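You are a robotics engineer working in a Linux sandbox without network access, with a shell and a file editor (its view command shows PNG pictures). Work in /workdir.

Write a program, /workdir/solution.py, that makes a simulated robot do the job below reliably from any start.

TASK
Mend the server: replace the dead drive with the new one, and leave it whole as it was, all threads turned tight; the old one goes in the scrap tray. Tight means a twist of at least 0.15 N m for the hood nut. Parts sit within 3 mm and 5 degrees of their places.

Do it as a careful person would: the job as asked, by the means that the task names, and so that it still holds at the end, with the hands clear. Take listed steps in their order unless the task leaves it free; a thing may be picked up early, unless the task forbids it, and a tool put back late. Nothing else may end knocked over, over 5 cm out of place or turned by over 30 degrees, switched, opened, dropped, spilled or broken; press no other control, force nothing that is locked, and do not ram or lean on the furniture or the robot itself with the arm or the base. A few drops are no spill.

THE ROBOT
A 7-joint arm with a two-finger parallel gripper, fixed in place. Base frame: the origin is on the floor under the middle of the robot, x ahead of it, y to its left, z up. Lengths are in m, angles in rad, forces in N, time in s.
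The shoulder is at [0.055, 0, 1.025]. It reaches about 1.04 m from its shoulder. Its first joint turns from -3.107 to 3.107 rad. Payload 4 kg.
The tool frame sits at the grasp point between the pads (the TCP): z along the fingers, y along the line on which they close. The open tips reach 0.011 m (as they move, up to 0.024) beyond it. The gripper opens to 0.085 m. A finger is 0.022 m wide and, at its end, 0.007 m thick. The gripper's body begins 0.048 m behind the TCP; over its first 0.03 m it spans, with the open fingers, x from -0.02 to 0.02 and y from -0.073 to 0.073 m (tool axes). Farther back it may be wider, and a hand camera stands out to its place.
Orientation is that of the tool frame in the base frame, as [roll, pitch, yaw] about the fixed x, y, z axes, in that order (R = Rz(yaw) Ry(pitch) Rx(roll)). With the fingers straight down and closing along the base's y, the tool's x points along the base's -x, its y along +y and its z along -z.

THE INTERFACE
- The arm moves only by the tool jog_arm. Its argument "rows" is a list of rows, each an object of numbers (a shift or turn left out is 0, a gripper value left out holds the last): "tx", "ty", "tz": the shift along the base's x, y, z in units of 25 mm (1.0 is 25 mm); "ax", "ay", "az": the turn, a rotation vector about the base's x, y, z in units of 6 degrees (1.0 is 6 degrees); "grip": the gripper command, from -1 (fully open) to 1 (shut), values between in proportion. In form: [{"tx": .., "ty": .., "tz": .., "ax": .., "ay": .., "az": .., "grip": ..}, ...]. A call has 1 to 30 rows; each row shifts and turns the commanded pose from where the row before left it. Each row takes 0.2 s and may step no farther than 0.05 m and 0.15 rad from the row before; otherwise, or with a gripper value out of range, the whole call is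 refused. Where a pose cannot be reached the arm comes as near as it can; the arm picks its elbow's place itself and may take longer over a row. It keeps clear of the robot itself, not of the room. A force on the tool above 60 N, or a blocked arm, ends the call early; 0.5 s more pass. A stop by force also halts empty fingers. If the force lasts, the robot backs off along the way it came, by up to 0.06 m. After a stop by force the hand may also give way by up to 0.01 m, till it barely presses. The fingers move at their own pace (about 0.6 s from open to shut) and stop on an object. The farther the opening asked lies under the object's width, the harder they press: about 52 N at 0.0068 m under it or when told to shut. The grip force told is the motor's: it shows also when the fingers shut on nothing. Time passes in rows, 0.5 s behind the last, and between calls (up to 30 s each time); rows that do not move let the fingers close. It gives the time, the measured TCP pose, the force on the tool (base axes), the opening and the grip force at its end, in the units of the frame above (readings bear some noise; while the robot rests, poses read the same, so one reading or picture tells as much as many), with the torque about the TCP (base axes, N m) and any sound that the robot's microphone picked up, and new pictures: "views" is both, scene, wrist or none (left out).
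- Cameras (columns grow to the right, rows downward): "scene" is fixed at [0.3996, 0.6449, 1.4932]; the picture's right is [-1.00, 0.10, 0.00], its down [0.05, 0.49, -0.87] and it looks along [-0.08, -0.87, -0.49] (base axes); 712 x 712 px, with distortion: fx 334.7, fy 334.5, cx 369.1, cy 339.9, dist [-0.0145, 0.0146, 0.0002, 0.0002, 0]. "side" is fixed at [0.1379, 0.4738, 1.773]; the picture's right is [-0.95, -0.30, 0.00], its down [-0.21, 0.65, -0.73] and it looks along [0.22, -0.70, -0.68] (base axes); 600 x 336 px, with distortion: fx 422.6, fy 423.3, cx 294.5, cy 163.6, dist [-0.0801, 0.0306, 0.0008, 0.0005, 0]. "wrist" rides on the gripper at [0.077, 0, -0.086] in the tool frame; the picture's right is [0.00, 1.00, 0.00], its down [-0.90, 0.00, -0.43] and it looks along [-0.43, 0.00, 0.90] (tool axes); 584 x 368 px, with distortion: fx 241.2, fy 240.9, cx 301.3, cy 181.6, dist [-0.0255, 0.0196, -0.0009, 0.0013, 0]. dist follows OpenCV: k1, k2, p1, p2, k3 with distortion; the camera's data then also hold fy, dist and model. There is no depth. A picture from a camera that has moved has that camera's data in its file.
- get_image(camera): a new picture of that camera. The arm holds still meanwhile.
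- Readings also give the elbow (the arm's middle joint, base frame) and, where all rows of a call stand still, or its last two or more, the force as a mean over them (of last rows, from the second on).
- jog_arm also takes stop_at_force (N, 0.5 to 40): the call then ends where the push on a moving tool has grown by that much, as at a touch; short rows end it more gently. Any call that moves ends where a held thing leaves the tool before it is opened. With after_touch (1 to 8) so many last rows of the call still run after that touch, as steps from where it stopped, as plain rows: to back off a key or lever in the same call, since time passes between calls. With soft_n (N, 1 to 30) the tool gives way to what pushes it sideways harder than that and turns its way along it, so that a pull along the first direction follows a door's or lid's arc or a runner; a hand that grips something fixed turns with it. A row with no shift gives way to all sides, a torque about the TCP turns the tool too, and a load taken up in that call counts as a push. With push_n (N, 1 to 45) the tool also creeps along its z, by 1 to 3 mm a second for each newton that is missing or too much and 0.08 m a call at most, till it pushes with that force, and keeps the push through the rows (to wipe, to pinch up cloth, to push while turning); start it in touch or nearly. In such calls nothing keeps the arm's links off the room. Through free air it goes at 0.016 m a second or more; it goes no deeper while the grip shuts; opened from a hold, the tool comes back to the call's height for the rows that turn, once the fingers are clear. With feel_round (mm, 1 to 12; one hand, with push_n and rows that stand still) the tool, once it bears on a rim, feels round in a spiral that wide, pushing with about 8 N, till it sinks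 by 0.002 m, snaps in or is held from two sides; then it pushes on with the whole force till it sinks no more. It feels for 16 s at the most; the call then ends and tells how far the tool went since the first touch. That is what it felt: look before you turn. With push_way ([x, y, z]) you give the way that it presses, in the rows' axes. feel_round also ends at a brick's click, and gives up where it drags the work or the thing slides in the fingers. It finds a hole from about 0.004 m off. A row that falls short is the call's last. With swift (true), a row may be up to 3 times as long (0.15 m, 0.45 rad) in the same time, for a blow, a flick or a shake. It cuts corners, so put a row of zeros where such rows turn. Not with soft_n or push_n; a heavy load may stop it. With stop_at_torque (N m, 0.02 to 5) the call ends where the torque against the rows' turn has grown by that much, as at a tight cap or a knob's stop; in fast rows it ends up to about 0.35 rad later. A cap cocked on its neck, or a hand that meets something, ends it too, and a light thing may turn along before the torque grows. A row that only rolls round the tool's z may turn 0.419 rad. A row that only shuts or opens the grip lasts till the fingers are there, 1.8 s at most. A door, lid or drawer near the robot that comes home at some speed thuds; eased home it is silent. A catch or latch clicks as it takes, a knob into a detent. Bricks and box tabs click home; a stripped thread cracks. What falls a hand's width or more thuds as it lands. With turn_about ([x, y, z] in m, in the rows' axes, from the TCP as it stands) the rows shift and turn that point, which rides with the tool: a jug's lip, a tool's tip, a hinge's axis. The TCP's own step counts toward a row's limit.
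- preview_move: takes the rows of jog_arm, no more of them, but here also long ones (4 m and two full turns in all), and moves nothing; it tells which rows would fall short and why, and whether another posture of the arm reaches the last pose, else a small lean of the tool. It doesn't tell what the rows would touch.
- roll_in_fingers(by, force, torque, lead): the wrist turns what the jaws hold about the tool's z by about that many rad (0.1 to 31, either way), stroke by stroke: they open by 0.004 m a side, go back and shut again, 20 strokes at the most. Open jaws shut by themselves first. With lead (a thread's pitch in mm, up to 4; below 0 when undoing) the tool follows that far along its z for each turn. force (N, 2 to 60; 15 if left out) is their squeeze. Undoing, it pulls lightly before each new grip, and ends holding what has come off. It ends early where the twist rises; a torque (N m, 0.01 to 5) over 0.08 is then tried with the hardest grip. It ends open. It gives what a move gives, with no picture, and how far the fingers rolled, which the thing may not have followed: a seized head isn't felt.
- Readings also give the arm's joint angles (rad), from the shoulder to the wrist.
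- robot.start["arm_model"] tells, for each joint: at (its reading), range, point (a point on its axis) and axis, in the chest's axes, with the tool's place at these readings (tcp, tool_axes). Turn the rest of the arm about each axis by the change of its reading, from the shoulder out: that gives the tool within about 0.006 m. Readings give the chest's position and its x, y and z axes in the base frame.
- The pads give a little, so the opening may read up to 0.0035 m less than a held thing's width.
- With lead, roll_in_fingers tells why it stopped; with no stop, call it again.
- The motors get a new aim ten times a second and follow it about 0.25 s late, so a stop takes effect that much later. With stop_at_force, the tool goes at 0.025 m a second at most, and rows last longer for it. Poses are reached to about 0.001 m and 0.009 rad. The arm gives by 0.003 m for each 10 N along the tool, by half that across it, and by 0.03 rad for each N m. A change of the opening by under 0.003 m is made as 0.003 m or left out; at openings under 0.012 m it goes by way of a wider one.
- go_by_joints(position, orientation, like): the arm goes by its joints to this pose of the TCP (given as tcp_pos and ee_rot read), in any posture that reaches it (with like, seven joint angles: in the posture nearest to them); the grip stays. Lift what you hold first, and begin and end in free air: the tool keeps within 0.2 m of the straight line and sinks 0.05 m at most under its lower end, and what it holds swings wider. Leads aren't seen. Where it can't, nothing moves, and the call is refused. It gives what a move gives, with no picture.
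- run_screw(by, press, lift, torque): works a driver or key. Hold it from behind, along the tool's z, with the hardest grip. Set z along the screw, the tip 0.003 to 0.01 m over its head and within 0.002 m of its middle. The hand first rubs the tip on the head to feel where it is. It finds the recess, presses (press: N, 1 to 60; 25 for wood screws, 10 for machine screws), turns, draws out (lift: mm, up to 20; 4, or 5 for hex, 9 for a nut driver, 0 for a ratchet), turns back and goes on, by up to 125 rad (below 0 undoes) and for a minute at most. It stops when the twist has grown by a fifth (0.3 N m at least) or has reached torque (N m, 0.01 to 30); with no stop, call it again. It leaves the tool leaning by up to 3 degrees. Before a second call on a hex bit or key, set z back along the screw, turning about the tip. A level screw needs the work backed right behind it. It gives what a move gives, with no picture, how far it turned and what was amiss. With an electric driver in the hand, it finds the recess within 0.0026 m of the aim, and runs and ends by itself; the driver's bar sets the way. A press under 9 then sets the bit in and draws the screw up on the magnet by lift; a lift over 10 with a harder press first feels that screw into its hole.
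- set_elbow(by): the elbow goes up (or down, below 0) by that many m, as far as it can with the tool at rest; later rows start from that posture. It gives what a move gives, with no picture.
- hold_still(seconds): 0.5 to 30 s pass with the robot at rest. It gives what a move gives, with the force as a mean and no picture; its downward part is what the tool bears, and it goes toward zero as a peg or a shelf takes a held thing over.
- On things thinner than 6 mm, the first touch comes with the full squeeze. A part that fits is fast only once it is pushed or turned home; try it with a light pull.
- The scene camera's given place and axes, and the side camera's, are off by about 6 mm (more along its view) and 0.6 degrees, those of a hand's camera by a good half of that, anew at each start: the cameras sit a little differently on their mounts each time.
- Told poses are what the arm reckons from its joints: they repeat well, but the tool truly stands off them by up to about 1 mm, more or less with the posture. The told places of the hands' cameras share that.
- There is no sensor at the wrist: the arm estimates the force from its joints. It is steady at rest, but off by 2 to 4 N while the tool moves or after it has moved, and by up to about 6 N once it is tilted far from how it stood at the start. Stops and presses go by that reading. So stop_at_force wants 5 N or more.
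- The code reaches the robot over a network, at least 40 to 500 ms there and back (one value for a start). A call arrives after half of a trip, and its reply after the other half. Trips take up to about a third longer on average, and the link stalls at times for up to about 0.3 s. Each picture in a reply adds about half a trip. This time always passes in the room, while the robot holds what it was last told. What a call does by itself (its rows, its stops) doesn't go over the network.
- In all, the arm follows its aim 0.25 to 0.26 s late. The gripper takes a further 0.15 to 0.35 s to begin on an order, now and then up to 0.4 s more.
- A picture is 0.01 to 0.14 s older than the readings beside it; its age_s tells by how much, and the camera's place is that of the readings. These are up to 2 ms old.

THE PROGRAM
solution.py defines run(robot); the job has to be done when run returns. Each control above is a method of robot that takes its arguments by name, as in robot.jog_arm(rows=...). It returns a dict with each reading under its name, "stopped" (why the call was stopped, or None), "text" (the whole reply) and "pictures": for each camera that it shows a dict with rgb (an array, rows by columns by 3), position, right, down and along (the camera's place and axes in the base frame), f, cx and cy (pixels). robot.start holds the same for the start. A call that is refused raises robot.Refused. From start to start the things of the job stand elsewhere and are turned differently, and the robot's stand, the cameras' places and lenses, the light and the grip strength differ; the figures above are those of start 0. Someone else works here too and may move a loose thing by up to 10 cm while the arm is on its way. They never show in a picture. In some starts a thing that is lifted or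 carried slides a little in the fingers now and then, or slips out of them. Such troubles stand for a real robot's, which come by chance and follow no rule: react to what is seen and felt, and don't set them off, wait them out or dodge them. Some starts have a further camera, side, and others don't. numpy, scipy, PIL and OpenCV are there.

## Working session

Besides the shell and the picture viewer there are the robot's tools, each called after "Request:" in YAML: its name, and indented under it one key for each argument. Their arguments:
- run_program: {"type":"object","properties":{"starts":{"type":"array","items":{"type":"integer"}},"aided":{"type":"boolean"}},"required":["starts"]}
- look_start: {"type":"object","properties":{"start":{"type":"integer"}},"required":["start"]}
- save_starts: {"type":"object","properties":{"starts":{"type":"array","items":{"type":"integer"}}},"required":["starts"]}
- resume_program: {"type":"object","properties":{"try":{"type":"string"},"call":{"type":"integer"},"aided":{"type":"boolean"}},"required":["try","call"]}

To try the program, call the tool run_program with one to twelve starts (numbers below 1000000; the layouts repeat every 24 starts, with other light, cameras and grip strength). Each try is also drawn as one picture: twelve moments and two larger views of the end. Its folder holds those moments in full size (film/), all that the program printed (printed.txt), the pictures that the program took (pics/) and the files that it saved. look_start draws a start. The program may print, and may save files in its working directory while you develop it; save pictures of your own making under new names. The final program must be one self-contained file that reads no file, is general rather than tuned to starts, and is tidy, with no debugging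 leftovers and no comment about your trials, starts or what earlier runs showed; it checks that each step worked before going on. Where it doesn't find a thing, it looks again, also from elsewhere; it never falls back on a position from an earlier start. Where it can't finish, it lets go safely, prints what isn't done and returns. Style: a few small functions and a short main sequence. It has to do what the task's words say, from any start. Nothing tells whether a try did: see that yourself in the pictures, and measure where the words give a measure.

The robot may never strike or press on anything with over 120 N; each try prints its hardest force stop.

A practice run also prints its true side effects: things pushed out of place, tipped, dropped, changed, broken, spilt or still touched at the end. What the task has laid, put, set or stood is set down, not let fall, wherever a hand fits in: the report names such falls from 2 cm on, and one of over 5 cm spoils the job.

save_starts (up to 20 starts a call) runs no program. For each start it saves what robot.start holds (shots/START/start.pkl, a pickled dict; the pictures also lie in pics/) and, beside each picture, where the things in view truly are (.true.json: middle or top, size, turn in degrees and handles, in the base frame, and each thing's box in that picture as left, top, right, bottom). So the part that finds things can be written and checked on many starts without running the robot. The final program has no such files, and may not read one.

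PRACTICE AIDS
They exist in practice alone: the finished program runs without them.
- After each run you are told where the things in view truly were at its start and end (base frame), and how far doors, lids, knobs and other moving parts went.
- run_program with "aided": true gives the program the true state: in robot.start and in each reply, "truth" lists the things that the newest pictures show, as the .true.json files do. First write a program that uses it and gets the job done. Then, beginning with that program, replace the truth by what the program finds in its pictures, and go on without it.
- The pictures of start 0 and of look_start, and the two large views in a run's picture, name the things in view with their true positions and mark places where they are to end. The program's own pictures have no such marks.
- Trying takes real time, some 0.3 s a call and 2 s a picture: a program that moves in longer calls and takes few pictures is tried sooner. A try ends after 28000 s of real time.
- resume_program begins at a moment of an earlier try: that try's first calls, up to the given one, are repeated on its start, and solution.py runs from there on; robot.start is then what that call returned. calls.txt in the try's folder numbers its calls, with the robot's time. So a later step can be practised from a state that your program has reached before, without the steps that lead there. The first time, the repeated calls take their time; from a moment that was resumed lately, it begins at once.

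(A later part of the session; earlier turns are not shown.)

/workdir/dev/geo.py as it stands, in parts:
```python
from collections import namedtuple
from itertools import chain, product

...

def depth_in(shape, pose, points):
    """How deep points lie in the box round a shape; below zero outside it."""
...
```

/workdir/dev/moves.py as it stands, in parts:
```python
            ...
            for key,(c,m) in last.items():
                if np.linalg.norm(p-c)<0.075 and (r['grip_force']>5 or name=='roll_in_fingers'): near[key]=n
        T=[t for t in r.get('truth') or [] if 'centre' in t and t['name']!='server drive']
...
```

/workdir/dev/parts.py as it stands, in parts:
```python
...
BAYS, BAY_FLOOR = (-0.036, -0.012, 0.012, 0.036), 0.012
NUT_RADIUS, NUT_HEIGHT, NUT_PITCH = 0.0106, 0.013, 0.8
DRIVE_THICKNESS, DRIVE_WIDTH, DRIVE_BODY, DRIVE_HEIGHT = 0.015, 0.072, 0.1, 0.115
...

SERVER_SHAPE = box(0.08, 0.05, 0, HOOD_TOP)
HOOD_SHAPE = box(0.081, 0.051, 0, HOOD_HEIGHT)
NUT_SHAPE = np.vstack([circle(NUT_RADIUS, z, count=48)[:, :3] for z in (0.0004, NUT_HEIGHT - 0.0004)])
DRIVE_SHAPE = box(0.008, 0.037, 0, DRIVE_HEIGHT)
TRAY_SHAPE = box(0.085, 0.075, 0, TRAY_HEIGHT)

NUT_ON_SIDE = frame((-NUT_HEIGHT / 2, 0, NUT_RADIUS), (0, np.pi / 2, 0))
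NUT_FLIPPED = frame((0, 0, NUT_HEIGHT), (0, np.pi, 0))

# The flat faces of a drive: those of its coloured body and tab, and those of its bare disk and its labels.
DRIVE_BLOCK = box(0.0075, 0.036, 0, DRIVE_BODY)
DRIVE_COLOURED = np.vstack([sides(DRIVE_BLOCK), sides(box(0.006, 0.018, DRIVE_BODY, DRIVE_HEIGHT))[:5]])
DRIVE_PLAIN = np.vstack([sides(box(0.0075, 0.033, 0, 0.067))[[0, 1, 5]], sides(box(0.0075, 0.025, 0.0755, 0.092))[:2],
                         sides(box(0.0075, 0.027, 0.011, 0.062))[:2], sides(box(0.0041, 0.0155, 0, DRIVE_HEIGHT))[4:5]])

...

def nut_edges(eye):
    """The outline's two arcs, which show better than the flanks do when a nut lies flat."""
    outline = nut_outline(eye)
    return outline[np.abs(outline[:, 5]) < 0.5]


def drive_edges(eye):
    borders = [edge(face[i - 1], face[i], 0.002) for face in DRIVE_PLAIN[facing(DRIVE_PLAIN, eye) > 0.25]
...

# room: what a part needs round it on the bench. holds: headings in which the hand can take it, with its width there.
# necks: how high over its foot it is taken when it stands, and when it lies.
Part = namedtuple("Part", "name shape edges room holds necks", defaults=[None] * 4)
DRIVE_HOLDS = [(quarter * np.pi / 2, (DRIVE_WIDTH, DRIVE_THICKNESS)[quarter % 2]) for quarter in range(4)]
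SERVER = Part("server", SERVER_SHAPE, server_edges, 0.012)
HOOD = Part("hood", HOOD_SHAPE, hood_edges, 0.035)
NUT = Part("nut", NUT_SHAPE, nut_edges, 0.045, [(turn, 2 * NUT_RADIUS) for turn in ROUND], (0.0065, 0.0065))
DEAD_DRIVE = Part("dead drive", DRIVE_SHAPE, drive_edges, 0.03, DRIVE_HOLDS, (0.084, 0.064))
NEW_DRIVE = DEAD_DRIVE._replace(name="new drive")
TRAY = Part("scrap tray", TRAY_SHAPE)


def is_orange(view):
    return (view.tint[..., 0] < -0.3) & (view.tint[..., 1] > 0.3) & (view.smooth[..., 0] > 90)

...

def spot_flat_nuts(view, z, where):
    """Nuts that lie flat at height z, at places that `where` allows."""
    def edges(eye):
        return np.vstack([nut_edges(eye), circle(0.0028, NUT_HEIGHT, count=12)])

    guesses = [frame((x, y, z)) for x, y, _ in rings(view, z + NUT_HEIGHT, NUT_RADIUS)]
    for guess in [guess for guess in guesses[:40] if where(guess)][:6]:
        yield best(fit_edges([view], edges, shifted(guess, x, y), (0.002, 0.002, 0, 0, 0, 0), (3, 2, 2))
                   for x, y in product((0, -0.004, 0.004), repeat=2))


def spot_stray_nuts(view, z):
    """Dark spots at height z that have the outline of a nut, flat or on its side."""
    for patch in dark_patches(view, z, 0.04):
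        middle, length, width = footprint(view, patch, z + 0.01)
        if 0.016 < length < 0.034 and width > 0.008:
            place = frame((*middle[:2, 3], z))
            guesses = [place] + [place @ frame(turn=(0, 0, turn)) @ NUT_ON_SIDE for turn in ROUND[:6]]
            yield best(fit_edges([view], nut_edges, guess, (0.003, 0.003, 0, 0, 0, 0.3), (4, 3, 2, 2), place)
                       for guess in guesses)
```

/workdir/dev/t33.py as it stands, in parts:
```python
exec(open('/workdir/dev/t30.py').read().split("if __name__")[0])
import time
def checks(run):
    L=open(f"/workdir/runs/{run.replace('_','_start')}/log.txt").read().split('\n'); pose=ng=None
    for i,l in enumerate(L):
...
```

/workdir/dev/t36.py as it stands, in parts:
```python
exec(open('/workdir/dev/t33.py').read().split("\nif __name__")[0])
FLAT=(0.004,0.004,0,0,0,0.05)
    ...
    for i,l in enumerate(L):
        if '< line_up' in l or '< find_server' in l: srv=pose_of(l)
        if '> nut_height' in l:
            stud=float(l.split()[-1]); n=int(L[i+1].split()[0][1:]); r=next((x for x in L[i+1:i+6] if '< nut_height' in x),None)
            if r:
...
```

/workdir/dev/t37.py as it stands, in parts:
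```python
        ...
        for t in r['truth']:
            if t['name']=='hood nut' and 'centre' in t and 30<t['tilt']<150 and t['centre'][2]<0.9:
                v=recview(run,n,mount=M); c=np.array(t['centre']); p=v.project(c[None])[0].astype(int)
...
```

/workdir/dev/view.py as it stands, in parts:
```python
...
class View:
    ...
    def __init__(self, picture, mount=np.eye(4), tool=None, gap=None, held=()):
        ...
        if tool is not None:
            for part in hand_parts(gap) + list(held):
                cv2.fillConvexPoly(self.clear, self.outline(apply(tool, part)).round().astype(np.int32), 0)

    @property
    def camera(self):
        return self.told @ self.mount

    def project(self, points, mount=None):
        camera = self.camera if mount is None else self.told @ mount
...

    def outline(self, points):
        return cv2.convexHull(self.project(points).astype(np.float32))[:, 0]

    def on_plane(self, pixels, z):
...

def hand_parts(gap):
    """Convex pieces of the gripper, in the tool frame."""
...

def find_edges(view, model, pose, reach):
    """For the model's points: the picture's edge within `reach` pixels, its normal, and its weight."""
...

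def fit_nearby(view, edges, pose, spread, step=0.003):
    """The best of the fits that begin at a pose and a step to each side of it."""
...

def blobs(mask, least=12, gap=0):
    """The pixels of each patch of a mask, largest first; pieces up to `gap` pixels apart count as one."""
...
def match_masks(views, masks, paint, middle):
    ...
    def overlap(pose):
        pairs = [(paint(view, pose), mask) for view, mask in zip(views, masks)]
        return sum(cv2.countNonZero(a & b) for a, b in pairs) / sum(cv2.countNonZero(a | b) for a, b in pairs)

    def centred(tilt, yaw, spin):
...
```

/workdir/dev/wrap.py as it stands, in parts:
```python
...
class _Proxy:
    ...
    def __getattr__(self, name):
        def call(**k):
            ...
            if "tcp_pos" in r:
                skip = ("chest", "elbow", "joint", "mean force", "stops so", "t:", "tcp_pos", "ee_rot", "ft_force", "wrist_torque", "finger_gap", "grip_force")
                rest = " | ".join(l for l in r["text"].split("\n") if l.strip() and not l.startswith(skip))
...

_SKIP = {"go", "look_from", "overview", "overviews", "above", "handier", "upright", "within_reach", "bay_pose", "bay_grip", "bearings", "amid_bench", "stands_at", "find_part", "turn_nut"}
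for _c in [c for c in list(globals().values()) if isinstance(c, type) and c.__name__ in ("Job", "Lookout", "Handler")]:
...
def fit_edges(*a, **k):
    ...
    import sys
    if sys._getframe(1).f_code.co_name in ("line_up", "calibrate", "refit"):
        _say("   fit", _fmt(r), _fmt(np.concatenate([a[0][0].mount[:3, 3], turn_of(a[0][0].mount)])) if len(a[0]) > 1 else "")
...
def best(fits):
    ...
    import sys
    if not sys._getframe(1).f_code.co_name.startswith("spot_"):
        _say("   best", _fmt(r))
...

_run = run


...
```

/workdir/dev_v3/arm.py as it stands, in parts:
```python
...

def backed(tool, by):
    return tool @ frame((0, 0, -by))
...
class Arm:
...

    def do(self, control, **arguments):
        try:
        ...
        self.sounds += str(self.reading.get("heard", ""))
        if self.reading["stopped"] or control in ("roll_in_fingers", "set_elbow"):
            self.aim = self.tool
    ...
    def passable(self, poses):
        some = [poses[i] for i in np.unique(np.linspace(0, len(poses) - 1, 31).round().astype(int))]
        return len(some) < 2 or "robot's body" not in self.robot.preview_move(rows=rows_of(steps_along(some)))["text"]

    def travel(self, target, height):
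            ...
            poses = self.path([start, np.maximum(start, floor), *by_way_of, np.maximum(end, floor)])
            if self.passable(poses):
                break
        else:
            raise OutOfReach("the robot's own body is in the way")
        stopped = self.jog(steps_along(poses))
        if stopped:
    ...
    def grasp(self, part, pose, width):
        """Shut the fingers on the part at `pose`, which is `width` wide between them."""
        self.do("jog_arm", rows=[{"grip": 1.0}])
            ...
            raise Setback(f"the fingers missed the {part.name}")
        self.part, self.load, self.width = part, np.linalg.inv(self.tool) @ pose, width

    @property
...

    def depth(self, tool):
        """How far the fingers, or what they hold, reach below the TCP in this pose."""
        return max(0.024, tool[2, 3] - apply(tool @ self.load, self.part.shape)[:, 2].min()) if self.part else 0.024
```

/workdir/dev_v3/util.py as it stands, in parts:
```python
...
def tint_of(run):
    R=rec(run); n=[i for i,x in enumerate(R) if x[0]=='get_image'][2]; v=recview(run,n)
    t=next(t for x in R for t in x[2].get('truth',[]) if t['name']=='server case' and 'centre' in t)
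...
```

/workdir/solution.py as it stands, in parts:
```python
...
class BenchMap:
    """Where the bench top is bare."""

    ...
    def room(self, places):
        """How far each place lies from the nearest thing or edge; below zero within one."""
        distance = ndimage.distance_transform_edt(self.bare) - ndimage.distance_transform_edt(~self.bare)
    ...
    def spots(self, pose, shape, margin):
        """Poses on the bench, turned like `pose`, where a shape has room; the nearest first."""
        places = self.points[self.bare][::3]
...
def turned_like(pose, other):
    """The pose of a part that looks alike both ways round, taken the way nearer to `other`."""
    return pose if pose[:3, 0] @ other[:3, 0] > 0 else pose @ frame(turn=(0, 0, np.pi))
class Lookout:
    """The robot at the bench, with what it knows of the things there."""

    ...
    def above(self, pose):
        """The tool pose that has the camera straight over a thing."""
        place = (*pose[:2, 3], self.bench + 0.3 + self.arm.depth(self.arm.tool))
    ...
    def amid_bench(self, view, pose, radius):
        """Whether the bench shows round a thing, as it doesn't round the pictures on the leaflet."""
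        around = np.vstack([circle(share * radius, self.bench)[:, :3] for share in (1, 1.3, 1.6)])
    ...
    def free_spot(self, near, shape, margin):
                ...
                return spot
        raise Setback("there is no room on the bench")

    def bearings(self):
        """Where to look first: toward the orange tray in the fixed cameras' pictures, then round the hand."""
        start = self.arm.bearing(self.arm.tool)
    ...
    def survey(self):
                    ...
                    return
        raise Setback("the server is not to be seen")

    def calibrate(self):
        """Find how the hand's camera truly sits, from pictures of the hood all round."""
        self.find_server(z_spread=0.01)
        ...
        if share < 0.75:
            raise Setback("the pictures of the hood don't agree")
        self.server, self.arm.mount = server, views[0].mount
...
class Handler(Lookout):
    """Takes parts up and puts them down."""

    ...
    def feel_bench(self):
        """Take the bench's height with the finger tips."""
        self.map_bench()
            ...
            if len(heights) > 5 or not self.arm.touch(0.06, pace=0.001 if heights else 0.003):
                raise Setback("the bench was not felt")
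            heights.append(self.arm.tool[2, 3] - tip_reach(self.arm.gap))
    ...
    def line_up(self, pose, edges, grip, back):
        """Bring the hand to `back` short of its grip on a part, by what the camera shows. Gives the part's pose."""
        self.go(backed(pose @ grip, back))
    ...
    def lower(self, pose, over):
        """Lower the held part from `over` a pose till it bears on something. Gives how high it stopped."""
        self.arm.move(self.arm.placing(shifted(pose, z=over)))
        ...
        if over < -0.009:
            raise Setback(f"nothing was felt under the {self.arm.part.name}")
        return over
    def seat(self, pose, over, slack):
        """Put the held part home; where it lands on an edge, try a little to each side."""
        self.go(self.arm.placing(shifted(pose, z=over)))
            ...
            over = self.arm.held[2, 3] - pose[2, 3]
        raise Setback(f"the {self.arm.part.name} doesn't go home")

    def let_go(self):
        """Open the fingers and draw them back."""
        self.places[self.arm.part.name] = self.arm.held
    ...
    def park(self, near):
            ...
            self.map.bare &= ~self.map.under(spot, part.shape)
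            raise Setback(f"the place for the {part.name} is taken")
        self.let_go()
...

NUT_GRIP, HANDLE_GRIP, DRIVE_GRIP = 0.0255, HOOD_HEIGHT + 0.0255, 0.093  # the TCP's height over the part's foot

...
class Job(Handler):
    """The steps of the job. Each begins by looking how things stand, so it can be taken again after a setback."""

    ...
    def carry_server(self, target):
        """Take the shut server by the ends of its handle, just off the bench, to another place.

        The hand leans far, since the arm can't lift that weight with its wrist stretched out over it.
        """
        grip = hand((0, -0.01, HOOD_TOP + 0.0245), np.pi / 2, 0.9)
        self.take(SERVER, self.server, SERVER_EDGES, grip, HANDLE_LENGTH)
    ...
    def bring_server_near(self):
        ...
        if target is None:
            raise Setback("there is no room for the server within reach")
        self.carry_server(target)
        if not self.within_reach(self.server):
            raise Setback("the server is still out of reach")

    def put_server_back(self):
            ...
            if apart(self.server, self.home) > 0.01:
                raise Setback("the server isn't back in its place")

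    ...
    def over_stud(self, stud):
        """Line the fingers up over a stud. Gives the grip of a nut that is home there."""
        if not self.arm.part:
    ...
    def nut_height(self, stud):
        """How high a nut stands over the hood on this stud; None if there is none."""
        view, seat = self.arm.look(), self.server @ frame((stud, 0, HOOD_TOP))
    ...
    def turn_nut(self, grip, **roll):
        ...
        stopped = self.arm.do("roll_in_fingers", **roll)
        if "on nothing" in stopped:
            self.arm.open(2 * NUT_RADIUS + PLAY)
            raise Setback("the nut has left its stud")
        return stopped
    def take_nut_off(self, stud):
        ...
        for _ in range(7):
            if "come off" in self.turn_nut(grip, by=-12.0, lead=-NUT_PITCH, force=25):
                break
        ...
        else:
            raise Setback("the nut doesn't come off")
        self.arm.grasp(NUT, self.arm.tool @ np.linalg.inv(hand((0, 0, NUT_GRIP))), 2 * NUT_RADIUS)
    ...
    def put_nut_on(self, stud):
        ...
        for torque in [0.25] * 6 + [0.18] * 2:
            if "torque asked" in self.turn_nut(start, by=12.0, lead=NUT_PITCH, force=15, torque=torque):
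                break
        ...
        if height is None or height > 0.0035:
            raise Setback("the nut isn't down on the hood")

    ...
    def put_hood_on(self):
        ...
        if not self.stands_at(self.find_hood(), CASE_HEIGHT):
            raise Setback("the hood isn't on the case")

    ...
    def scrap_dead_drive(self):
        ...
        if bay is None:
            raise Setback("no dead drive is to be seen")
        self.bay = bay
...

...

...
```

View /workdir/pics/a.jpg

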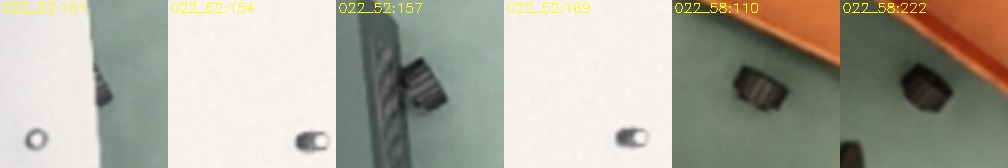

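```bash
cd /workdir && cat > dev/t38.py <<'EOF'
exec(open('/workdir/dev/t33.py').read().split("\nif __name__")[0])
D=[]
for run in runs_of('020','021'):
    L=open(f"/workdir/runs/{run.replace('_','_start')}/log.txt").read().split('\n')
    for i,l in enumerate(L):
        if '< line_up' in l or '< find_server' in l: srv=pose_of(l)
        if '> nut_height' in l:
            stud=float(l.split()[-1]); n=int(L[i+1].split()[0][1:]); r=next((x for x in L[i+1:i+6] if '< nut_height' in x),None)
            v=recview(run,n); seat=srv@frame((stud,0,HOOD_TOP))
            t=[t for t in truth(run,n,'hood nut') if np.linalg.norm(np.array(t['centre'])-seat[:3,3])<0.03]
            D.append((run,n,v,seat,float(r.split()[-1]) if r else None,(t[0]['centre'][2]-0.0065-0.872,t[0]['tilt']) if t else None))
    _R.pop(run,None)
pickle.dump([(a,b,(dict(rgb=v.rgb.astype(np.uint8),right=v.told[:3,0],down=v.told[:3,1],along=v.told[:3,2],position=v.told[:3,3],f=v.lens[0,0],fy=v.lens[1,1],cx=v.lens[0,2],cy=v.lens[1,2],dist=v.dist),v.mount,v.tool,0.037),c,d,e) for a,b,v,c,d,e in D],open('data/heights.pkl','wb'))
T=[]
for run,n,v,seat,old,t in D:
    if old is None: continue
    nut,s=best(fit_edges([v],nut_edges,shifted(seat,z=z),(0.001,0.0003,0.003,0,0,0),(4,3,2)) for z in (0,0.003,0.006,0.009))
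    h=nut[2,3]-seat[2,3]
    if t and abs(h-t[0])>0.0017 or len(T)<2:
        p=v.project(seat[None,:3,3]+(0,0,0.006))[0].astype(int)
        im=draw(v,nut_edges(v.eye_in(nut)),nut,4,crop=(p[0]-30,p[1]-30,p[0]+30,p[1]+30)); cv2.putText(im,f"{run}:{n} {h*1000:.1f} {t and round(t[0]*1000,1)} b{seat[2,3]-0.872:.4f}",(2,12),0,0.42,(0,0,255)); T.append(im)
print(len(D),len(T)); grid(T[:12],4)
EOF
rm -f pics/a.jpg; python3 dev/t38.py
```

```text
106 24
```

View /workdir/pics/a.jpg

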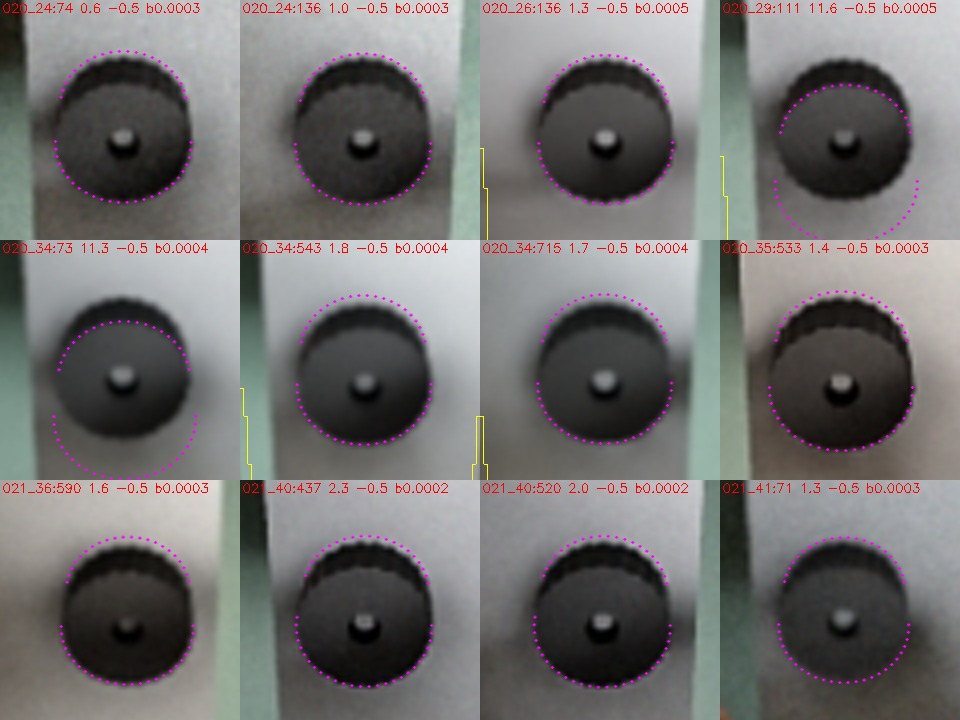

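```bash
cd /workdir && cat > dev/t39.py <<'EOF'
exec(open('/workdir/dev/util.py').read())
D=[(a,b,View(*v),c,d,e) for a,b,v,c,d,e in pickle.load(open('data/heights.pkl','rb')) if d is not None and e]
for R in (0.0104,0.0106,0.0108):
  for low in (0.003,0.004,0.005):
    def E(eye):
        foot,top=circle(R,low,count=48),circle(R,0.0126,count=48)
        return np.vstack([foot[foot[:,:2]@eye[:2]>R*R],top])
    H=[]
    for run,n,v,seat,old,t in D:
        nut,s=best(fit_edges([v],E,shifted(seat,z=z),(0.001,0.0003,0.003,0,0,0),(4,3,2)) for z in (0,0.003,0.006,0.009))
        H.append(((nut[2,3]-seat[2,3]-t[0])*1000,s))
    H=np.array(H); print(R,low,len(H),'err',np.round(np.percentile(H[:,0],[0,5,50,95,100]),1),'share',np.round(np.percentile(H[:,1],[0,10,50]),2))
print([(d[0],d[1],d[5]) for d in D if abs(d[5][0])>0.0016 or d[5][1]>3])
EOF
python3 dev/t39.py
```

```text
0.0104 0.003 71 err [-3.2 -0.8  1.   2.7  3. ] share [0.62 0.79 0.85]
0.0104 0.004 71 err [-3.3 -1.1  0.8  2.5  3.1] share [0.61 0.71 0.83]
0.0104 0.005 71 err [-2.  -0.6  0.9  2.6  2.8] share [0.47 0.63 0.69]
0.0106 0.003 71 err [-2.6 -0.6  1.   2.4  2.7] share [0.79 0.85 0.91]
0.0106 0.004 71 err [-2.5 -0.6  0.9  2.4  2.7] share [0.74 0.82 0.88]
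0.0106 0.005 71 err [-2.3 -0.6  0.9  2.4  2.8] share [0.64 0.69 0.81]
0.0108 0.003 71 err [-2.  -0.8  0.8  2.5  2.7] share [0.79 0.83 0.91]
0.0108 0.004 71 err [-2.1 -0.8  0.7  2.3  2.9] share [0.79 0.85 0.91]
0.0108 0.005 71 err [-2.1 -0.8  0.7  2.   2.5] share [0.69 0.81 0.88]
[('021_37', 436, (-0.0004999999999999449, 180)), ('021_37', 463, (-0.0004999999999999449, 180))]
```

```bash
cd /workdir && cat > dev/t40.py <<'EOF'
exec(open('/workdir/dev/util.py').read())
T={0:[],180:[]}
for run in ('021_37','021_36','021_44'):
    R=rec(run); M=mount_of(run)
    for n,(name,_,r) in enumerate(R):
        if name!='get_image': continue
        for t in r['truth']:
            if t['name']=='hood nut' and 'centre' in t and t['tilt'] in T and (t['centre'][2]<0.76 or t['tilt']):
                v=recview(run,n,mount=M); c=np.array(t['centre']); p=v.project(c[None])[0].astype(int)
                d=np.linalg.norm(v.camera[:3,3]-c)
                if 0.14<d<0.19 and 40<p[0]<540 and 40<p[1]<330 and v.sees(p[None].astype(float))[0]:
                    v.rgb=255*(v.rgb/255)**0.6
                    im=draw(v,sc=4,mask=False,crop=(p[0]-25,p[1]-25,p[0]+25,p[1]+25)); cv2.putText(im,f"{run}:{n} {t['tilt']}",(2,12),0,0.45,(0,0,255)); T[t['tilt']].append(im)
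grid(T[180][:5]+T[0][:5],5)
EOF
rm -f pics/a.jpg; python3 dev/t40.py
```

```text
(no output)
```

View /workdir/pics/a.jpg

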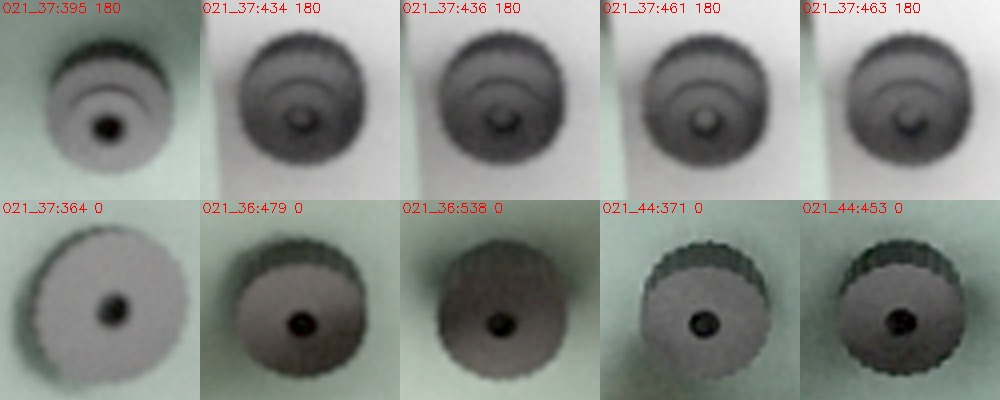

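```bash
cd /workdir && python3 - <<'EOF'
import sys; sys.path.insert(0,'dev')
from ed import *
# ---- geo
sub('geo','''def depth_in(shape''','''def resting(shape, turn):
    """The pose in which a shape that is turned so lies on the ground, round the origin."""
    points = apply(frame(turn=turn), shape)
    middle = (points.min(axis=0) + points.max(axis=0)) / 2
    return frame((-middle[0], -middle[1], -points[:, 2].min()), turn)


def depth_in(shape''')
# ---- view
between('view','def fit_nearby','def blobs','')
sub('view','''            for part in hand_parts(gap) + list(held):
                cv2.fillConvexPoly(self.clear, self.outline(apply(tool, part)).round().astype(np.int32), 0)
''','''            for piece in finger_pieces(gap) + list(held):
                self.clear &= 1 - self.covered(apply(tool, piece))
''')
sub('view','''    def outline(self, points):
        return cv2.convexHull(self.project(points).astype(np.float32))[:, 0]
''','''    def covered(self, shape):
        """The mask that a convex shape covers."""
        outline = cv2.convexHull(self.project(shape).round().astype(np.int32))
        return cv2.fillConvexPoly(np.zeros_like(self.clear), outline, 1)
''')
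between('view','def hand_parts','def find_edges','''def finger_pieces(gap):
    """Convex pieces of the gripper, in the tool frame."""
    tip, pieces = tip_reach(gap), [box(0.017, 0.04, -0.06, -0.047)]
    for side in (-1, 1):
        pad = box(0.0125, 0.006, tip - 0.04, tip + 0.001) + (0, side * (gap / 2 + 0.005), 0)
        joint = box(0.015, 0.016, tip - 0.05, tip - 0.037) + (0, side * (gap / 2 + 0.015), 0)
        knuckle = box(0.015, 0.03, -0.08, -0.06) + (0, side * (0.035 + gap / 8), 0)
        pieces += [pad, np.vstack([joint, knuckle])]
    return pieces


''')
sub('view','''        return sum(cv2.countNonZero(a & b) for a, b in pairs) / sum(cv2.countNonZero(a | b) for a, b in pairs)
''','''        return sum(cv2.countNonZero(a & b) for a, b in pairs) / sum(cv2.countNonZero(a | b) + 1 for a, b in pairs)
''')
# ---- parts
sub('parts','NUT_RADIUS, NUT_HEIGHT, NUT_PITCH = 0.0106, 0.013, 0.8','NUT_RADIUS, NUT_HEIGHT, NUT_PITCH = 0.0107, 0.013, 0.8')
between('parts','SERVER_SHAPE = ','# The flat faces','''SERVER_SHAPE = box(0.08, 0.05, 0, HOOD_TOP)
CASE_SOLIDS = [box(0.08, 0.05, 0, CASE_HEIGHT), box(0.044, 0.036, 0, BAY_FLOOR + DRIVE_HEIGHT),
               *(box(0.005, 0.005, 0, HOOD_TOP + 0.01) + (x, 0, 0) for x in STUDS)]
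HOOD_SHAPE = box(0.081, 0.051, 0, HOOD_HEIGHT)
HOOD_SOLIDS = [HOOD_SHAPE, box(HANDLE_LENGTH / 2, HANDLE_WIDTH / 2, 0, HOOD_HEIGHT + HANDLE_HEIGHT)]
DRIVE_SHAPE = box(0.008, 0.037, 0, DRIVE_HEIGHT)
TRAY_SHAPE = box(0.085, 0.075, 0, TRAY_HEIGHT)

# A nut is a knurled wheel on a narrower collar.
NUT_RIMS = [circle(NUT_RADIUS, z, count=48) for z in (0.0035, NUT_HEIGHT - 0.0004)]
NUT_SHAPE = np.vstack(NUT_RIMS + [circle(0.0074, 0)])[:, :3]
NUT_ON_SIDE, NUT_FLIPPED = resting(NUT_SHAPE, (0, np.pi / 2, 0)), resting(NUT_SHAPE, (0, np.pi, 0))

''')
between('parts','def nut_edges','def drive_edges','''def nut_edges(eye):
    """The wheel's nearer rim, and what shows of the other."""
    far, near = NUT_RIMS if eye[2] > 0 else NUT_RIMS[::-1]
    return np.vstack([near, far[far[:, :2] @ eye[:2] > NUT_RADIUS ** 2]])


''')
between('parts','# room:','def is_orange','''# room: what a part needs round it on the bench. holds: headings in which the hand can take it, with its width there.
# necks: how high over its foot the hand takes it when it comes straight from the top, and when it leans.
Part = namedtuple("Part", "name shape edges room holds necks", defaults=[None] * 4)
DRIVE_HOLDS = [(quarter * np.pi / 2, (DRIVE_WIDTH, DRIVE_THICKNESS)[quarter % 2]) for quarter in range(4)]
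SERVER = Part("server", SERVER_SHAPE, server_edges, 0.012)
CASE = Part("open case", SERVER_SHAPE, case_edges)
HOOD = Part("hood", HOOD_SHAPE, hood_edges, 0.035)
NUT = Part("nut", NUT_SHAPE, nut_edges, 0.045, [(turn, 2 * NUT_RADIUS) for turn in ROUND], (0.0067, 0.0067))
DEAD_DRIVE = Part("dead drive", DRIVE_SHAPE, drive_edges, 0.04, DRIVE_HOLDS, (0.083, 0.064))
NEW_DRIVE = DEAD_DRIVE._replace(name="new drive")
TRAY = Part("scrap tray", TRAY_SHAPE)


''')
between('parts','def spot_flat_nuts',None,'''def spot_flat_nuts(view, z, where):
    """Nuts that lie flat at height z, at places that `where` allows."""
    def edges(eye):
        return np.vstack([nut_edges(eye), circle(0.0028, NUT_HEIGHT, count=12)])

    guesses = [frame((x, y, z)) for x, y, _ in rings(view, z + NUT_HEIGHT, NUT_RADIUS)]
    for guess in [guess for guess in guesses[:40] if where(guess)][:6]:
        yield best(fit_edges([view], edges, shifted(guess, x, y), (0.002, 0.002, 0, 0, 0, 0), (3, 2, 2))
                   for x, y in product((0, -0.004, 0.004), repeat=2))


def spot_fallen_nuts(view, z, where):
    """Nuts that lie on their side at height z, at places that `where` allows."""
    for patch in dark_patches(view, z, 0.04):
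        middle, length, width = footprint(view, patch, z + NUT_RADIUS)
        place = frame((*middle[:2, 3], z))
        if 0.016 < length < 0.034 and width > 0.008 and where(place):
            yield best(fit_edges([view], nut_outline, place @ frame(turn=(0, 0, turn)) @ NUT_ON_SIDE,
                                 (0.003, 0.003, 0, 0, 0, 0.3), (4, 3, 2, 2), place) for turn in ROUND)


def spot_nuts(view, z, where):
    return chain(spot_flat_nuts(view, z, where), spot_fallen_nuts(view, z, where))
''')
# ---- arm
sub('arm','''def backed(tool, by):''','''def hand_pieces(gap):
    """Points throughout each piece of the gripper, its camera and the wrist, in the tool frame."""
    camera, wrist = box(0.03, 0.045, -0.115, -0.07) + (0.07, 0, 0), box(0.04, 0.04, -0.34, -0.08)
    fingers = [(piece[:, None] + piece).reshape(-1, 3) / 2 for piece in finger_pieces(gap)]
    return fingers + [lattice(camera, (4, 7, 2)), lattice(wrist, (5, 5, 14))]


def backed(tool, by):''')
sub('arm','''    def do(self, control''','''    @property
    def pinching(self):
        return self.gap > 0.005 and self.reading["grip_force"] > 10

    def do(self, control''')
sub('arm','''"robot's body" not in self.robot.preview_move(rows=rows_of(steps_along(some)))["text"]''','''"every row" in self.robot.preview_move(rows=rows_of(steps_along(some)))["text"]''')
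sub('arm','''            if self.passable(poses):
                break
        else:
            raise OutOfReach("the robot's own body is in the way")
''','''            if self.passable(poses + self.path([np.maximum(end, floor), end])[1:]):
                break
        else:
            raise OutOfReach("the arm can't get to a place")
''')
sub('arm','''        self.part, self.load, self.width = part, np.linalg.inv(self.tool) @ pose, width
''','''        self.part, self.load, self.width, self.sounds = part, np.linalg.inv(self.tool) @ pose, width, ""
        self.load[1, 3] = 0
''')
sub('arm','''        """Shut the fingers on the part at `pose`, which is `width` wide between them."""''','''        """Shut the fingers on the part at `pose`, which is `width` wide there and comes to lie midway between them."""''')
between('arm','    def depth(self, tool)',None,'''    def depth(self, tool):
        """How far the hand, or what it holds, reaches below the TCP in this pose."""
        points = hand_pieces(0) + ([apply(self.load, self.part.shape)] if self.part else [])
        return tool[2, 3] - apply(tool, np.vstack(points))[:, 2].min()
''')
EOF
cat > dev/job.py <<'EOF'


# ---------------------------------------------------------------- finding things

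HEADROOM = 0.16  # above the bench, over all that is worked on


class BenchMap:
    """Where the bench top is bare."""

    CELL = 0.005

    def __init__(self, views, server, tint):
        x, y = np.mgrid[-1:1:self.CELL, -1:1:self.CELL]
        self.points, self.bare = np.dstack([x, y, np.full(x.shape, server[2, 3])]), np.zeros(x.shape, bool)
        for view in views:
            bare = ndimage.binary_erosion(ndimage.median_filter(is_bench(view, tint), 3), iterations=3, border_value=1)
            self.bare |= view.sample(view.clear & bare, view.project(self.points)) > 0
        self.mark(server, SERVER_SHAPE)

    def mark(self, pose, shape, bare=False, margin=0.0):
        """Note the bench under a shape as taken, or as bare."""
        half = np.abs(shape[:, :2]).max(axis=0) + margin
        self.bare[(np.abs(apply(np.linalg.inv(pose), self.points)[..., :2]) < half).all(axis=2)] = bare
        self.distance = ndimage.distance_transform_edt(self.bare) - ndimage.distance_transform_edt(~self.bare)

    def room(self, places):
        """How far each place lies from the nearest thing or edge; below zero within one."""
        cells = (np.moveaxis(places[..., :2], -1, 0) + 1) / self.CELL
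        return ndimage.map_coordinates(self.distance, cells, order=1, mode="nearest") * self.CELL

    def spots(self, pose, shape, margin):
        """Poses on the bench, turned like `pose`, where a shape has room; the nearest first."""
        places = self.points[self.bare][::3]
        room = self.room(places[:, None] + apply(level((0, 0, 0), yaw_of(pose)), lattice(shape, (9, 9, 1)))).min(axis=1)
        cost = np.linalg.norm(places[:, :2] - pose[:2, 3], axis=1) + 10 * np.maximum(margin - room, 0)
        return (level(places[i], yaw_of(pose)) for i in np.argsort(cost) if room[i] > margin / 3)


def turned_like(pose, other):
    """The pose of a part that looks alike both ways round, taken the way nearer to `other`."""
    return pose if pose[:3, 0] @ other[:3, 0] > 0 else pose @ frame(turn=(0, 0, np.pi))


class Lookout:
    """The robot at the bench, with what it knows of the things there."""

    def __init__(self, robot):
        self.arm = Arm(robot)
        self.bench = 0.75
        self.tint = self.map = self.server = None
        self.places = {}

    def go(self, target):
        depth = max(self.arm.depth(self.arm.tool), self.arm.depth(target))
        self.arm.travel(target, self.bench + HEADROOM + depth)

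    def look_from(self, tool):
        self.go(self.arm.leaned(tool))
        if not self.arm.part:
            self.arm.open(OPEN)
        return self.arm.look()

    def looks_from(self, tools):
        """Pictures from those of the poses that the arm can get to."""
        for tool in tools:
            with suppress(OutOfReach):
                yield self.look_from(tool)

    def overviews(self, bearings=None):
        """Pictures from high over the bench."""
        for bearing in self.arm.bearing(self.server) + np.array([0, 0.55, -0.55]) if bearings is None else bearings:
            stands = [(bearing, radius, self.bench + z, 0, -0.35, 0) for radius, z in ((0.48, 0.43), (0.58, 0.32))]
            yield from islice(self.looks_from(map(self.arm.unpolar, stands)), 1)

    def above(self, pose):
        """The tool pose that has the camera straight over a thing."""
        return hand((*pose[:2, 3], self.bench + 0.325), self.arm.bearing(pose), 0.35) @ frame(-self.arm.eye)

    def search(self, near):
        """Pictures of where a thing was, then of the whole bench, then of what the server hides from those."""
        yield from self.looks_from([] if near is None else [self.above(near)])
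        yield from self.overviews()
        corners = [self.server @ frame((x, y, 0)) for x, y in ((-0.15, -0.1), (-0.13, 0.07), (0.13, 0.07), (0.15, -0.1))]
        yield from self.looks_from(map(self.above, corners))

    def amid_bench(self, view, pose, radius):
        """Whether the bench shows round a thing, as it doesn't round the pictures on the leaflet."""
        around = np.vstack([circle(share * radius, self.bench)[:, :3] for share in (1, 1.3, 1.6)])
        bare = view.read(is_bench(view, self.tint), around + (*pose[:2, 3], 0))
        return bare.sum() > 0.27 * len(bare) and apart(pose, self.server) < 0.7

    def find(self, part, spot, size, least=0.7, measure=None):
        """Search for a part with `spot`, and prove each sighting from straight above, or with `measure`."""
        def seen(view):
            return sorted((fit for fit in spot(view) if self.amid_bench(view, fit[0], size)), key=lambda fit: -fit[1])

        def from_above(rough):
            return best(fit for fit in seen(self.look_from(self.above(rough))) if apart(fit[0], rough) < 0.6 * size)

        for view in self.search(self.places.get(part.name)):
            for rough in [rough for rough, share in seen(view)[:3] if share > 0.6 * least]:
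                with suppress(OutOfReach):
                    pose, share = (measure or from_above)(rough)
                    if share > least:
                        return pose
        raise Setback(f"the {part.name} is not to be seen")

    def note(self, part, pose):
        """Note where a part is. It keeps the way round that it was last known to have."""
        self.places[part.name] = turned_like(pose, self.places.get(part.name, self.server))
        return self.places[part.name]

    def find_server(self, z_spread=0.0):
        self.places[SERVER.name] = self.server
        hood = self.find(SERVER, lambda view: spot_hoods(view, self.bench + CASE_HEIGHT, z_spread), 0.13)
        self.server = self.note(SERVER, level((*hood[:2, 3], self.bench), yaw_of(hood)))
        self.places[HOOD.name] = shifted(self.server, z=CASE_HEIGHT)

    def find_case(self):
        self.places[CASE.name] = self.server
        self.server = self.note(CASE, self.find(CASE, lambda view: spot_cases(view, self.bench), 0.13, 0.6))

    def find_tray(self):
        return self.note(TRAY, self.find(TRAY, lambda view: spot_trays(view, self.bench), 0.13, 0.75))

    def find_hood(self):
        def hoods(view):
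            return chain(spot_hoods(view, self.bench), spot_hoods(view, self.bench + CASE_HEIGHT))

        return self.note(HOOD, self.find(HOOD, hoods, 0.13))

    def colour(self, drive, view):
        return is_red(view) if drive is DEAD_DRIVE else is_green(view, self.tint)

    def find_drive(self, drive):
        """Find a drive by its colour, and how it stands or lies by three pictures."""
        def patches(view):
            return spot_colour(view, self.colour(drive, view), self.bench + 0.06)

        def measure(rough):
            views = [self.look_from(self.above(rough) @ frame((0, side, 0))) for side in (-0.07, 0, 0.07)]
            around = box(0.09, 0.09, 0, HOOD_TOP) + (*rough[:2, 3], self.bench)
            masks = [view.clear & view.covered(around) & self.colour(drive, view) for view in views]
            pose, overlap = match_masks(views, masks, paint_drive, DRIVE_NECK)
            pose, _ = fit_edges(views, drive_edges, pose, [0.003] * 3 + [0.05] * 3, (4, 3, 2, 2))
            upright = level(apply(pose, DRIVE_NECK) - DRIVE_NECK, yaw_of(pose))
            return upright if tilt_of(pose) < 0.1 else pose, overlap

        return self.note(drive, self.find(drive, patches, 0.1, 0.5, measure))

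    def nut_on_hood(self):
        """A nut that lies loose on the hood of the shut server, if there is one."""
        def loose(pose):
            x, y, _ = np.abs(apply(np.linalg.inv(self.server), pose[:3, 3]))
            return x < 0.08 and y < 0.05 and np.hypot(x - STUDS[1], y) > 0.011

        nuts = spot_nuts(self.look_from(self.above(self.server)), self.bench + HOOD_TOP, loose)
        nut, share = best(fit for fit in nuts if loose(fit[0]))
        return nut if share > 0.7 else None

    def nut_on_bench(self, size):
        """A nut with bare bench `size` away from it, and not under the leaflet that stands behind the server."""
        def nuts(view):
            return spot_nuts(view, self.bench, lambda pose: self.amid_bench(view, pose, size)
                             and (np.linalg.inv(self.server) @ pose)[1, 3] < 0.13)

        return self.find(NUT, nuts, size)

    def find_nut(self):
        """Find a loose nut. One that is still where it was put has kept its way up."""
        nut = self.nut_on_hood()
        for size in (0.022, 0.11):
            with suppress(Setback):
                nut = self.nut_on_bench(size) if nut is None else nut
        if nut is None:
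            raise Setback("no loose nut is to be seen")
        last = self.places.get(NUT.name, nut)
        return nut @ NUT_FLIPPED if apart(nut, last) < 0.03 and nut[:3, 2] @ last[:3, 2] < -0.5 else nut

    def map_bench(self):
        self.map = BenchMap(list(self.overviews()), self.server, self.tint)

    def free_spot(self, near, shape, margin):
        for spot in self.map.spots(near, shape, margin):
            if 0.3 < apart(spot, frame(self.arm.shoulder)) < 0.64:
                return spot
        raise Setback("there is no room on the bench")

    def bearings(self):
        """Where to look first: toward the orange tray in the fixed cameras' pictures, then round the hand."""
        start = self.arm.bearing(self.arm.tool)
        for name, picture in self.arm.robot.start["pictures"].items():
            view = View(picture)
            for patch in blobs(is_orange(view), 100)[:2] if name != "wrist" else []:
                place = frame(view.on_plane([patch.mean(axis=0)], self.bench)[0])
                if apart(place, frame(self.arm.shoulder)) < 1 and abs(self.arm.bearing(place) - start) < 1.8:
                    yield self.arm.bearing(place)
        yield from np.clip(start + np.array([0, -0.6, 0.6, -1.2, 1.2]), -2.8, 2.8)

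    def survey(self):
        for glimpse in self.overviews(self.bearings()):
            hood, _ = best(spot_servers(glimpse))
            for view in [] if hood is None else self.overviews([self.arm.bearing(hood)]):
                hood, _ = best(spot_servers(view))
                if hood is not None:
                    square = level((0, 0, 0), self.arm.bearing(hood) - np.pi / 2)
                    self.server = turned_like(shifted(hood, z=-CASE_HEIGHT), square)
                    self.bench, self.tint = self.server[2, 3], tint_round(view, self.server, (0.15, 0.2, 0.25, 0.3))
                    self.places[HOOD.name] = hood
                    return
        raise Setback("the server is not to be seen")

    def calibrate(self):
        """Find how the hand's camera truly sits, from pictures of the hood all round."""
        self.find_server(z_spread=0.01)
        stands = [(0, 0, 0.13, 0), (-0.01, 0, 0.06, 0), (-0.05, -0.02, 0.06, 1), (0, -0.02, 0.13, 1),
                  (0.05, -0.02, 0.06, 1), (0.01, 0, 0.06, 2), (0, 0, 0.13, 2)]
        views = [self.look_from(self.server @ hand((x, y, HOOD_TOP + z), quarter * np.pi / 2))
                 for x, y, z, quarter in stands]
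        server, share = fit_edges(views, server_edges, self.server, (0.01, 0.01, 0, 0, 0, 0.05),
                                  (16, 12, 8, 5, 3, 2, 2, 2), mount_spread=[0.004] * 3 + [0.008] * 3)
        if share < 0.75:
            raise Setback("the pictures of the hood don't agree")
        self.server, self.arm.mount = server, views[0].mount


# ---------------------------------------------------------------- handling things


def grips_on(part):
    """The ways to hold a part: how far each is from the straight grip, the tool's pose on the part, and the width.

    The finger tips stay short of the faces that they point at, so that the part can lie on either.
    """
    for (heading, width), lean in product(part.holds, np.arange(-20, 22) * np.pi / 21):
        tip, turn = tip_reach(width), frame(turn=(0, 0, heading))
        grip = backed(hand((0, 0, part.necks[int(lean != 0)]), 0, lean), tip - 0.0055)
        ahead = np.sign(grip[:3, 2].round(2))
        tips, shape = apply(grip, box(0.011, 0, tip, tip)), apply(turn.T, part.shape)
        beyond = np.maximum((tips * ahead).max(axis=0) - (shape * ahead).max(axis=0) + 0.0015, 0)
        detour = 0 if lean == 0 and width == part.holds[0][1] else 3 + 2 * abs(lean)
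        yield detour, turn @ shifted(grip, *-beyond * ahead), width


class Handler(Lookout):
    """Takes parts up and puts them down."""

    def awkwardness(self, tool, gap):
        """How ill a pose suits the hand; without bound where it would meet something, or is out of reach."""
        tilt, poses = tilt_of(tool @ DOWN), (tool, backed(tool, 0.06), shifted(tool, z=0.04))
        if tilt > 1.01 or self.arm.spin(tool) > 2.5 or not all(map(self.arm.reaches, poses)):
            return np.inf
        solids = [(shape, self.server) for shape in CASE_SOLIDS + [box(2, 2, -1, 0)]]
        solids += [(shape, self.places[HOOD.name]) for shape in HOOD_SOLIDS]
        cost = 0.1 * tilt + 0.05 * self.arm.spin(tool)
        for points in (apply(tool, piece) for piece in hand_pieces(gap)):
            depth = max(depth_in(shape, pose, points).max() for shape, pose in solids)
            room = self.map.room(points[points[:, 2] < self.bench + HOOD_TOP]).min(initial=1)
            cost += np.inf if depth > 0.001 else 20 * max(depth + 0.015, 0) + 5 * np.clip(0.02 - room, 0, 0.04)
        return cost

    def try_best(self, options, cost, act):
        """Act on the cheapest of the options that the arm can get to. Gives that option."""
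        costs = [cost(option) for option in options]
        for i in [i for i in np.argsort(costs)[:20] if costs[i] < np.inf]:
            with suppress(OutOfReach):
                act(options[i])
                return options[i]
        raise Setback("the hand has no way there")

    def handier(self, place, *poses):
        """Of the two grips across a place on a part, the one that spins the wrist less at these poses of it."""
        grips = [hand(place, heading) for heading in (0, np.pi)]
        return min(grips, key=lambda grip: max(self.arm.spin(pose @ grip) for pose in poses))

    def feel_bench(self):
        """Take the bench's height with the finger tips."""
        self.map_bench()
        spot = self.free_spot(self.server, box(0.04, 0.04, 0, 0), 0.035)
        self.arm.open(0.036)
        tools = [spot @ hand((0, 0, 0.025), heading) for heading in ROUND]
        self.try_best(tools, lambda tool: self.awkwardness(tool, 0.036), lambda tool: self.go(backed(tool, 0.025)))
        heights = []
        while len(heights) < 2 or abs(heights[-1] - heights[-2]) > 0.001:
            if len(heights) > 5 or not self.arm.touch(0.06, pace=0.001 if heights else 0.003):
                raise Setback("the bench was not felt")
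            heights.append(self.arm.tool[2, 3] - tip_reach(self.arm.gap))
            self.arm.move(shifted(self.arm.tool, z=0.008))
        self.bench = self.server[2, 3] = heights[-1]

    def look_again(self, part, pose):
        """A part's pose by a new picture, and how well that shows it. A drive is only seen to be still there."""
        view = self.arm.look()
        if part.shape is DRIVE_SHAPE:
            painted = paint_drive(view, pose)
            return pose, (painted & self.colour(part, view)).sum() / max(painted.sum(), 1)
        edges = part.edges if abs(pose[2, 2]) > 0.9 else nut_outline
        return fit_edges([view], edges, pose, (0.004, 0.004, 0, 0, 0, 0.05), pivot=frame(pose[:3, 3]))

    def line_up(self, part, pose, grip, back):
        """Bring the hand to `back` short of its grip on a part, by what the camera shows. Gives the part's pose."""
        self.go(backed(pose @ grip, back))
        for _ in range(3):
            seen, share = self.look_again(part, pose)
            if share < 0.45:
                raise Setback(f"the {part.name} is no longer where it was seen")
            change, pose = apart(seen, pose), seen
            self.arm.move(backed(pose @ grip, back))
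            if change < 0.0015:
                break
        return pose

    def take(self, part, pose, grip, width):
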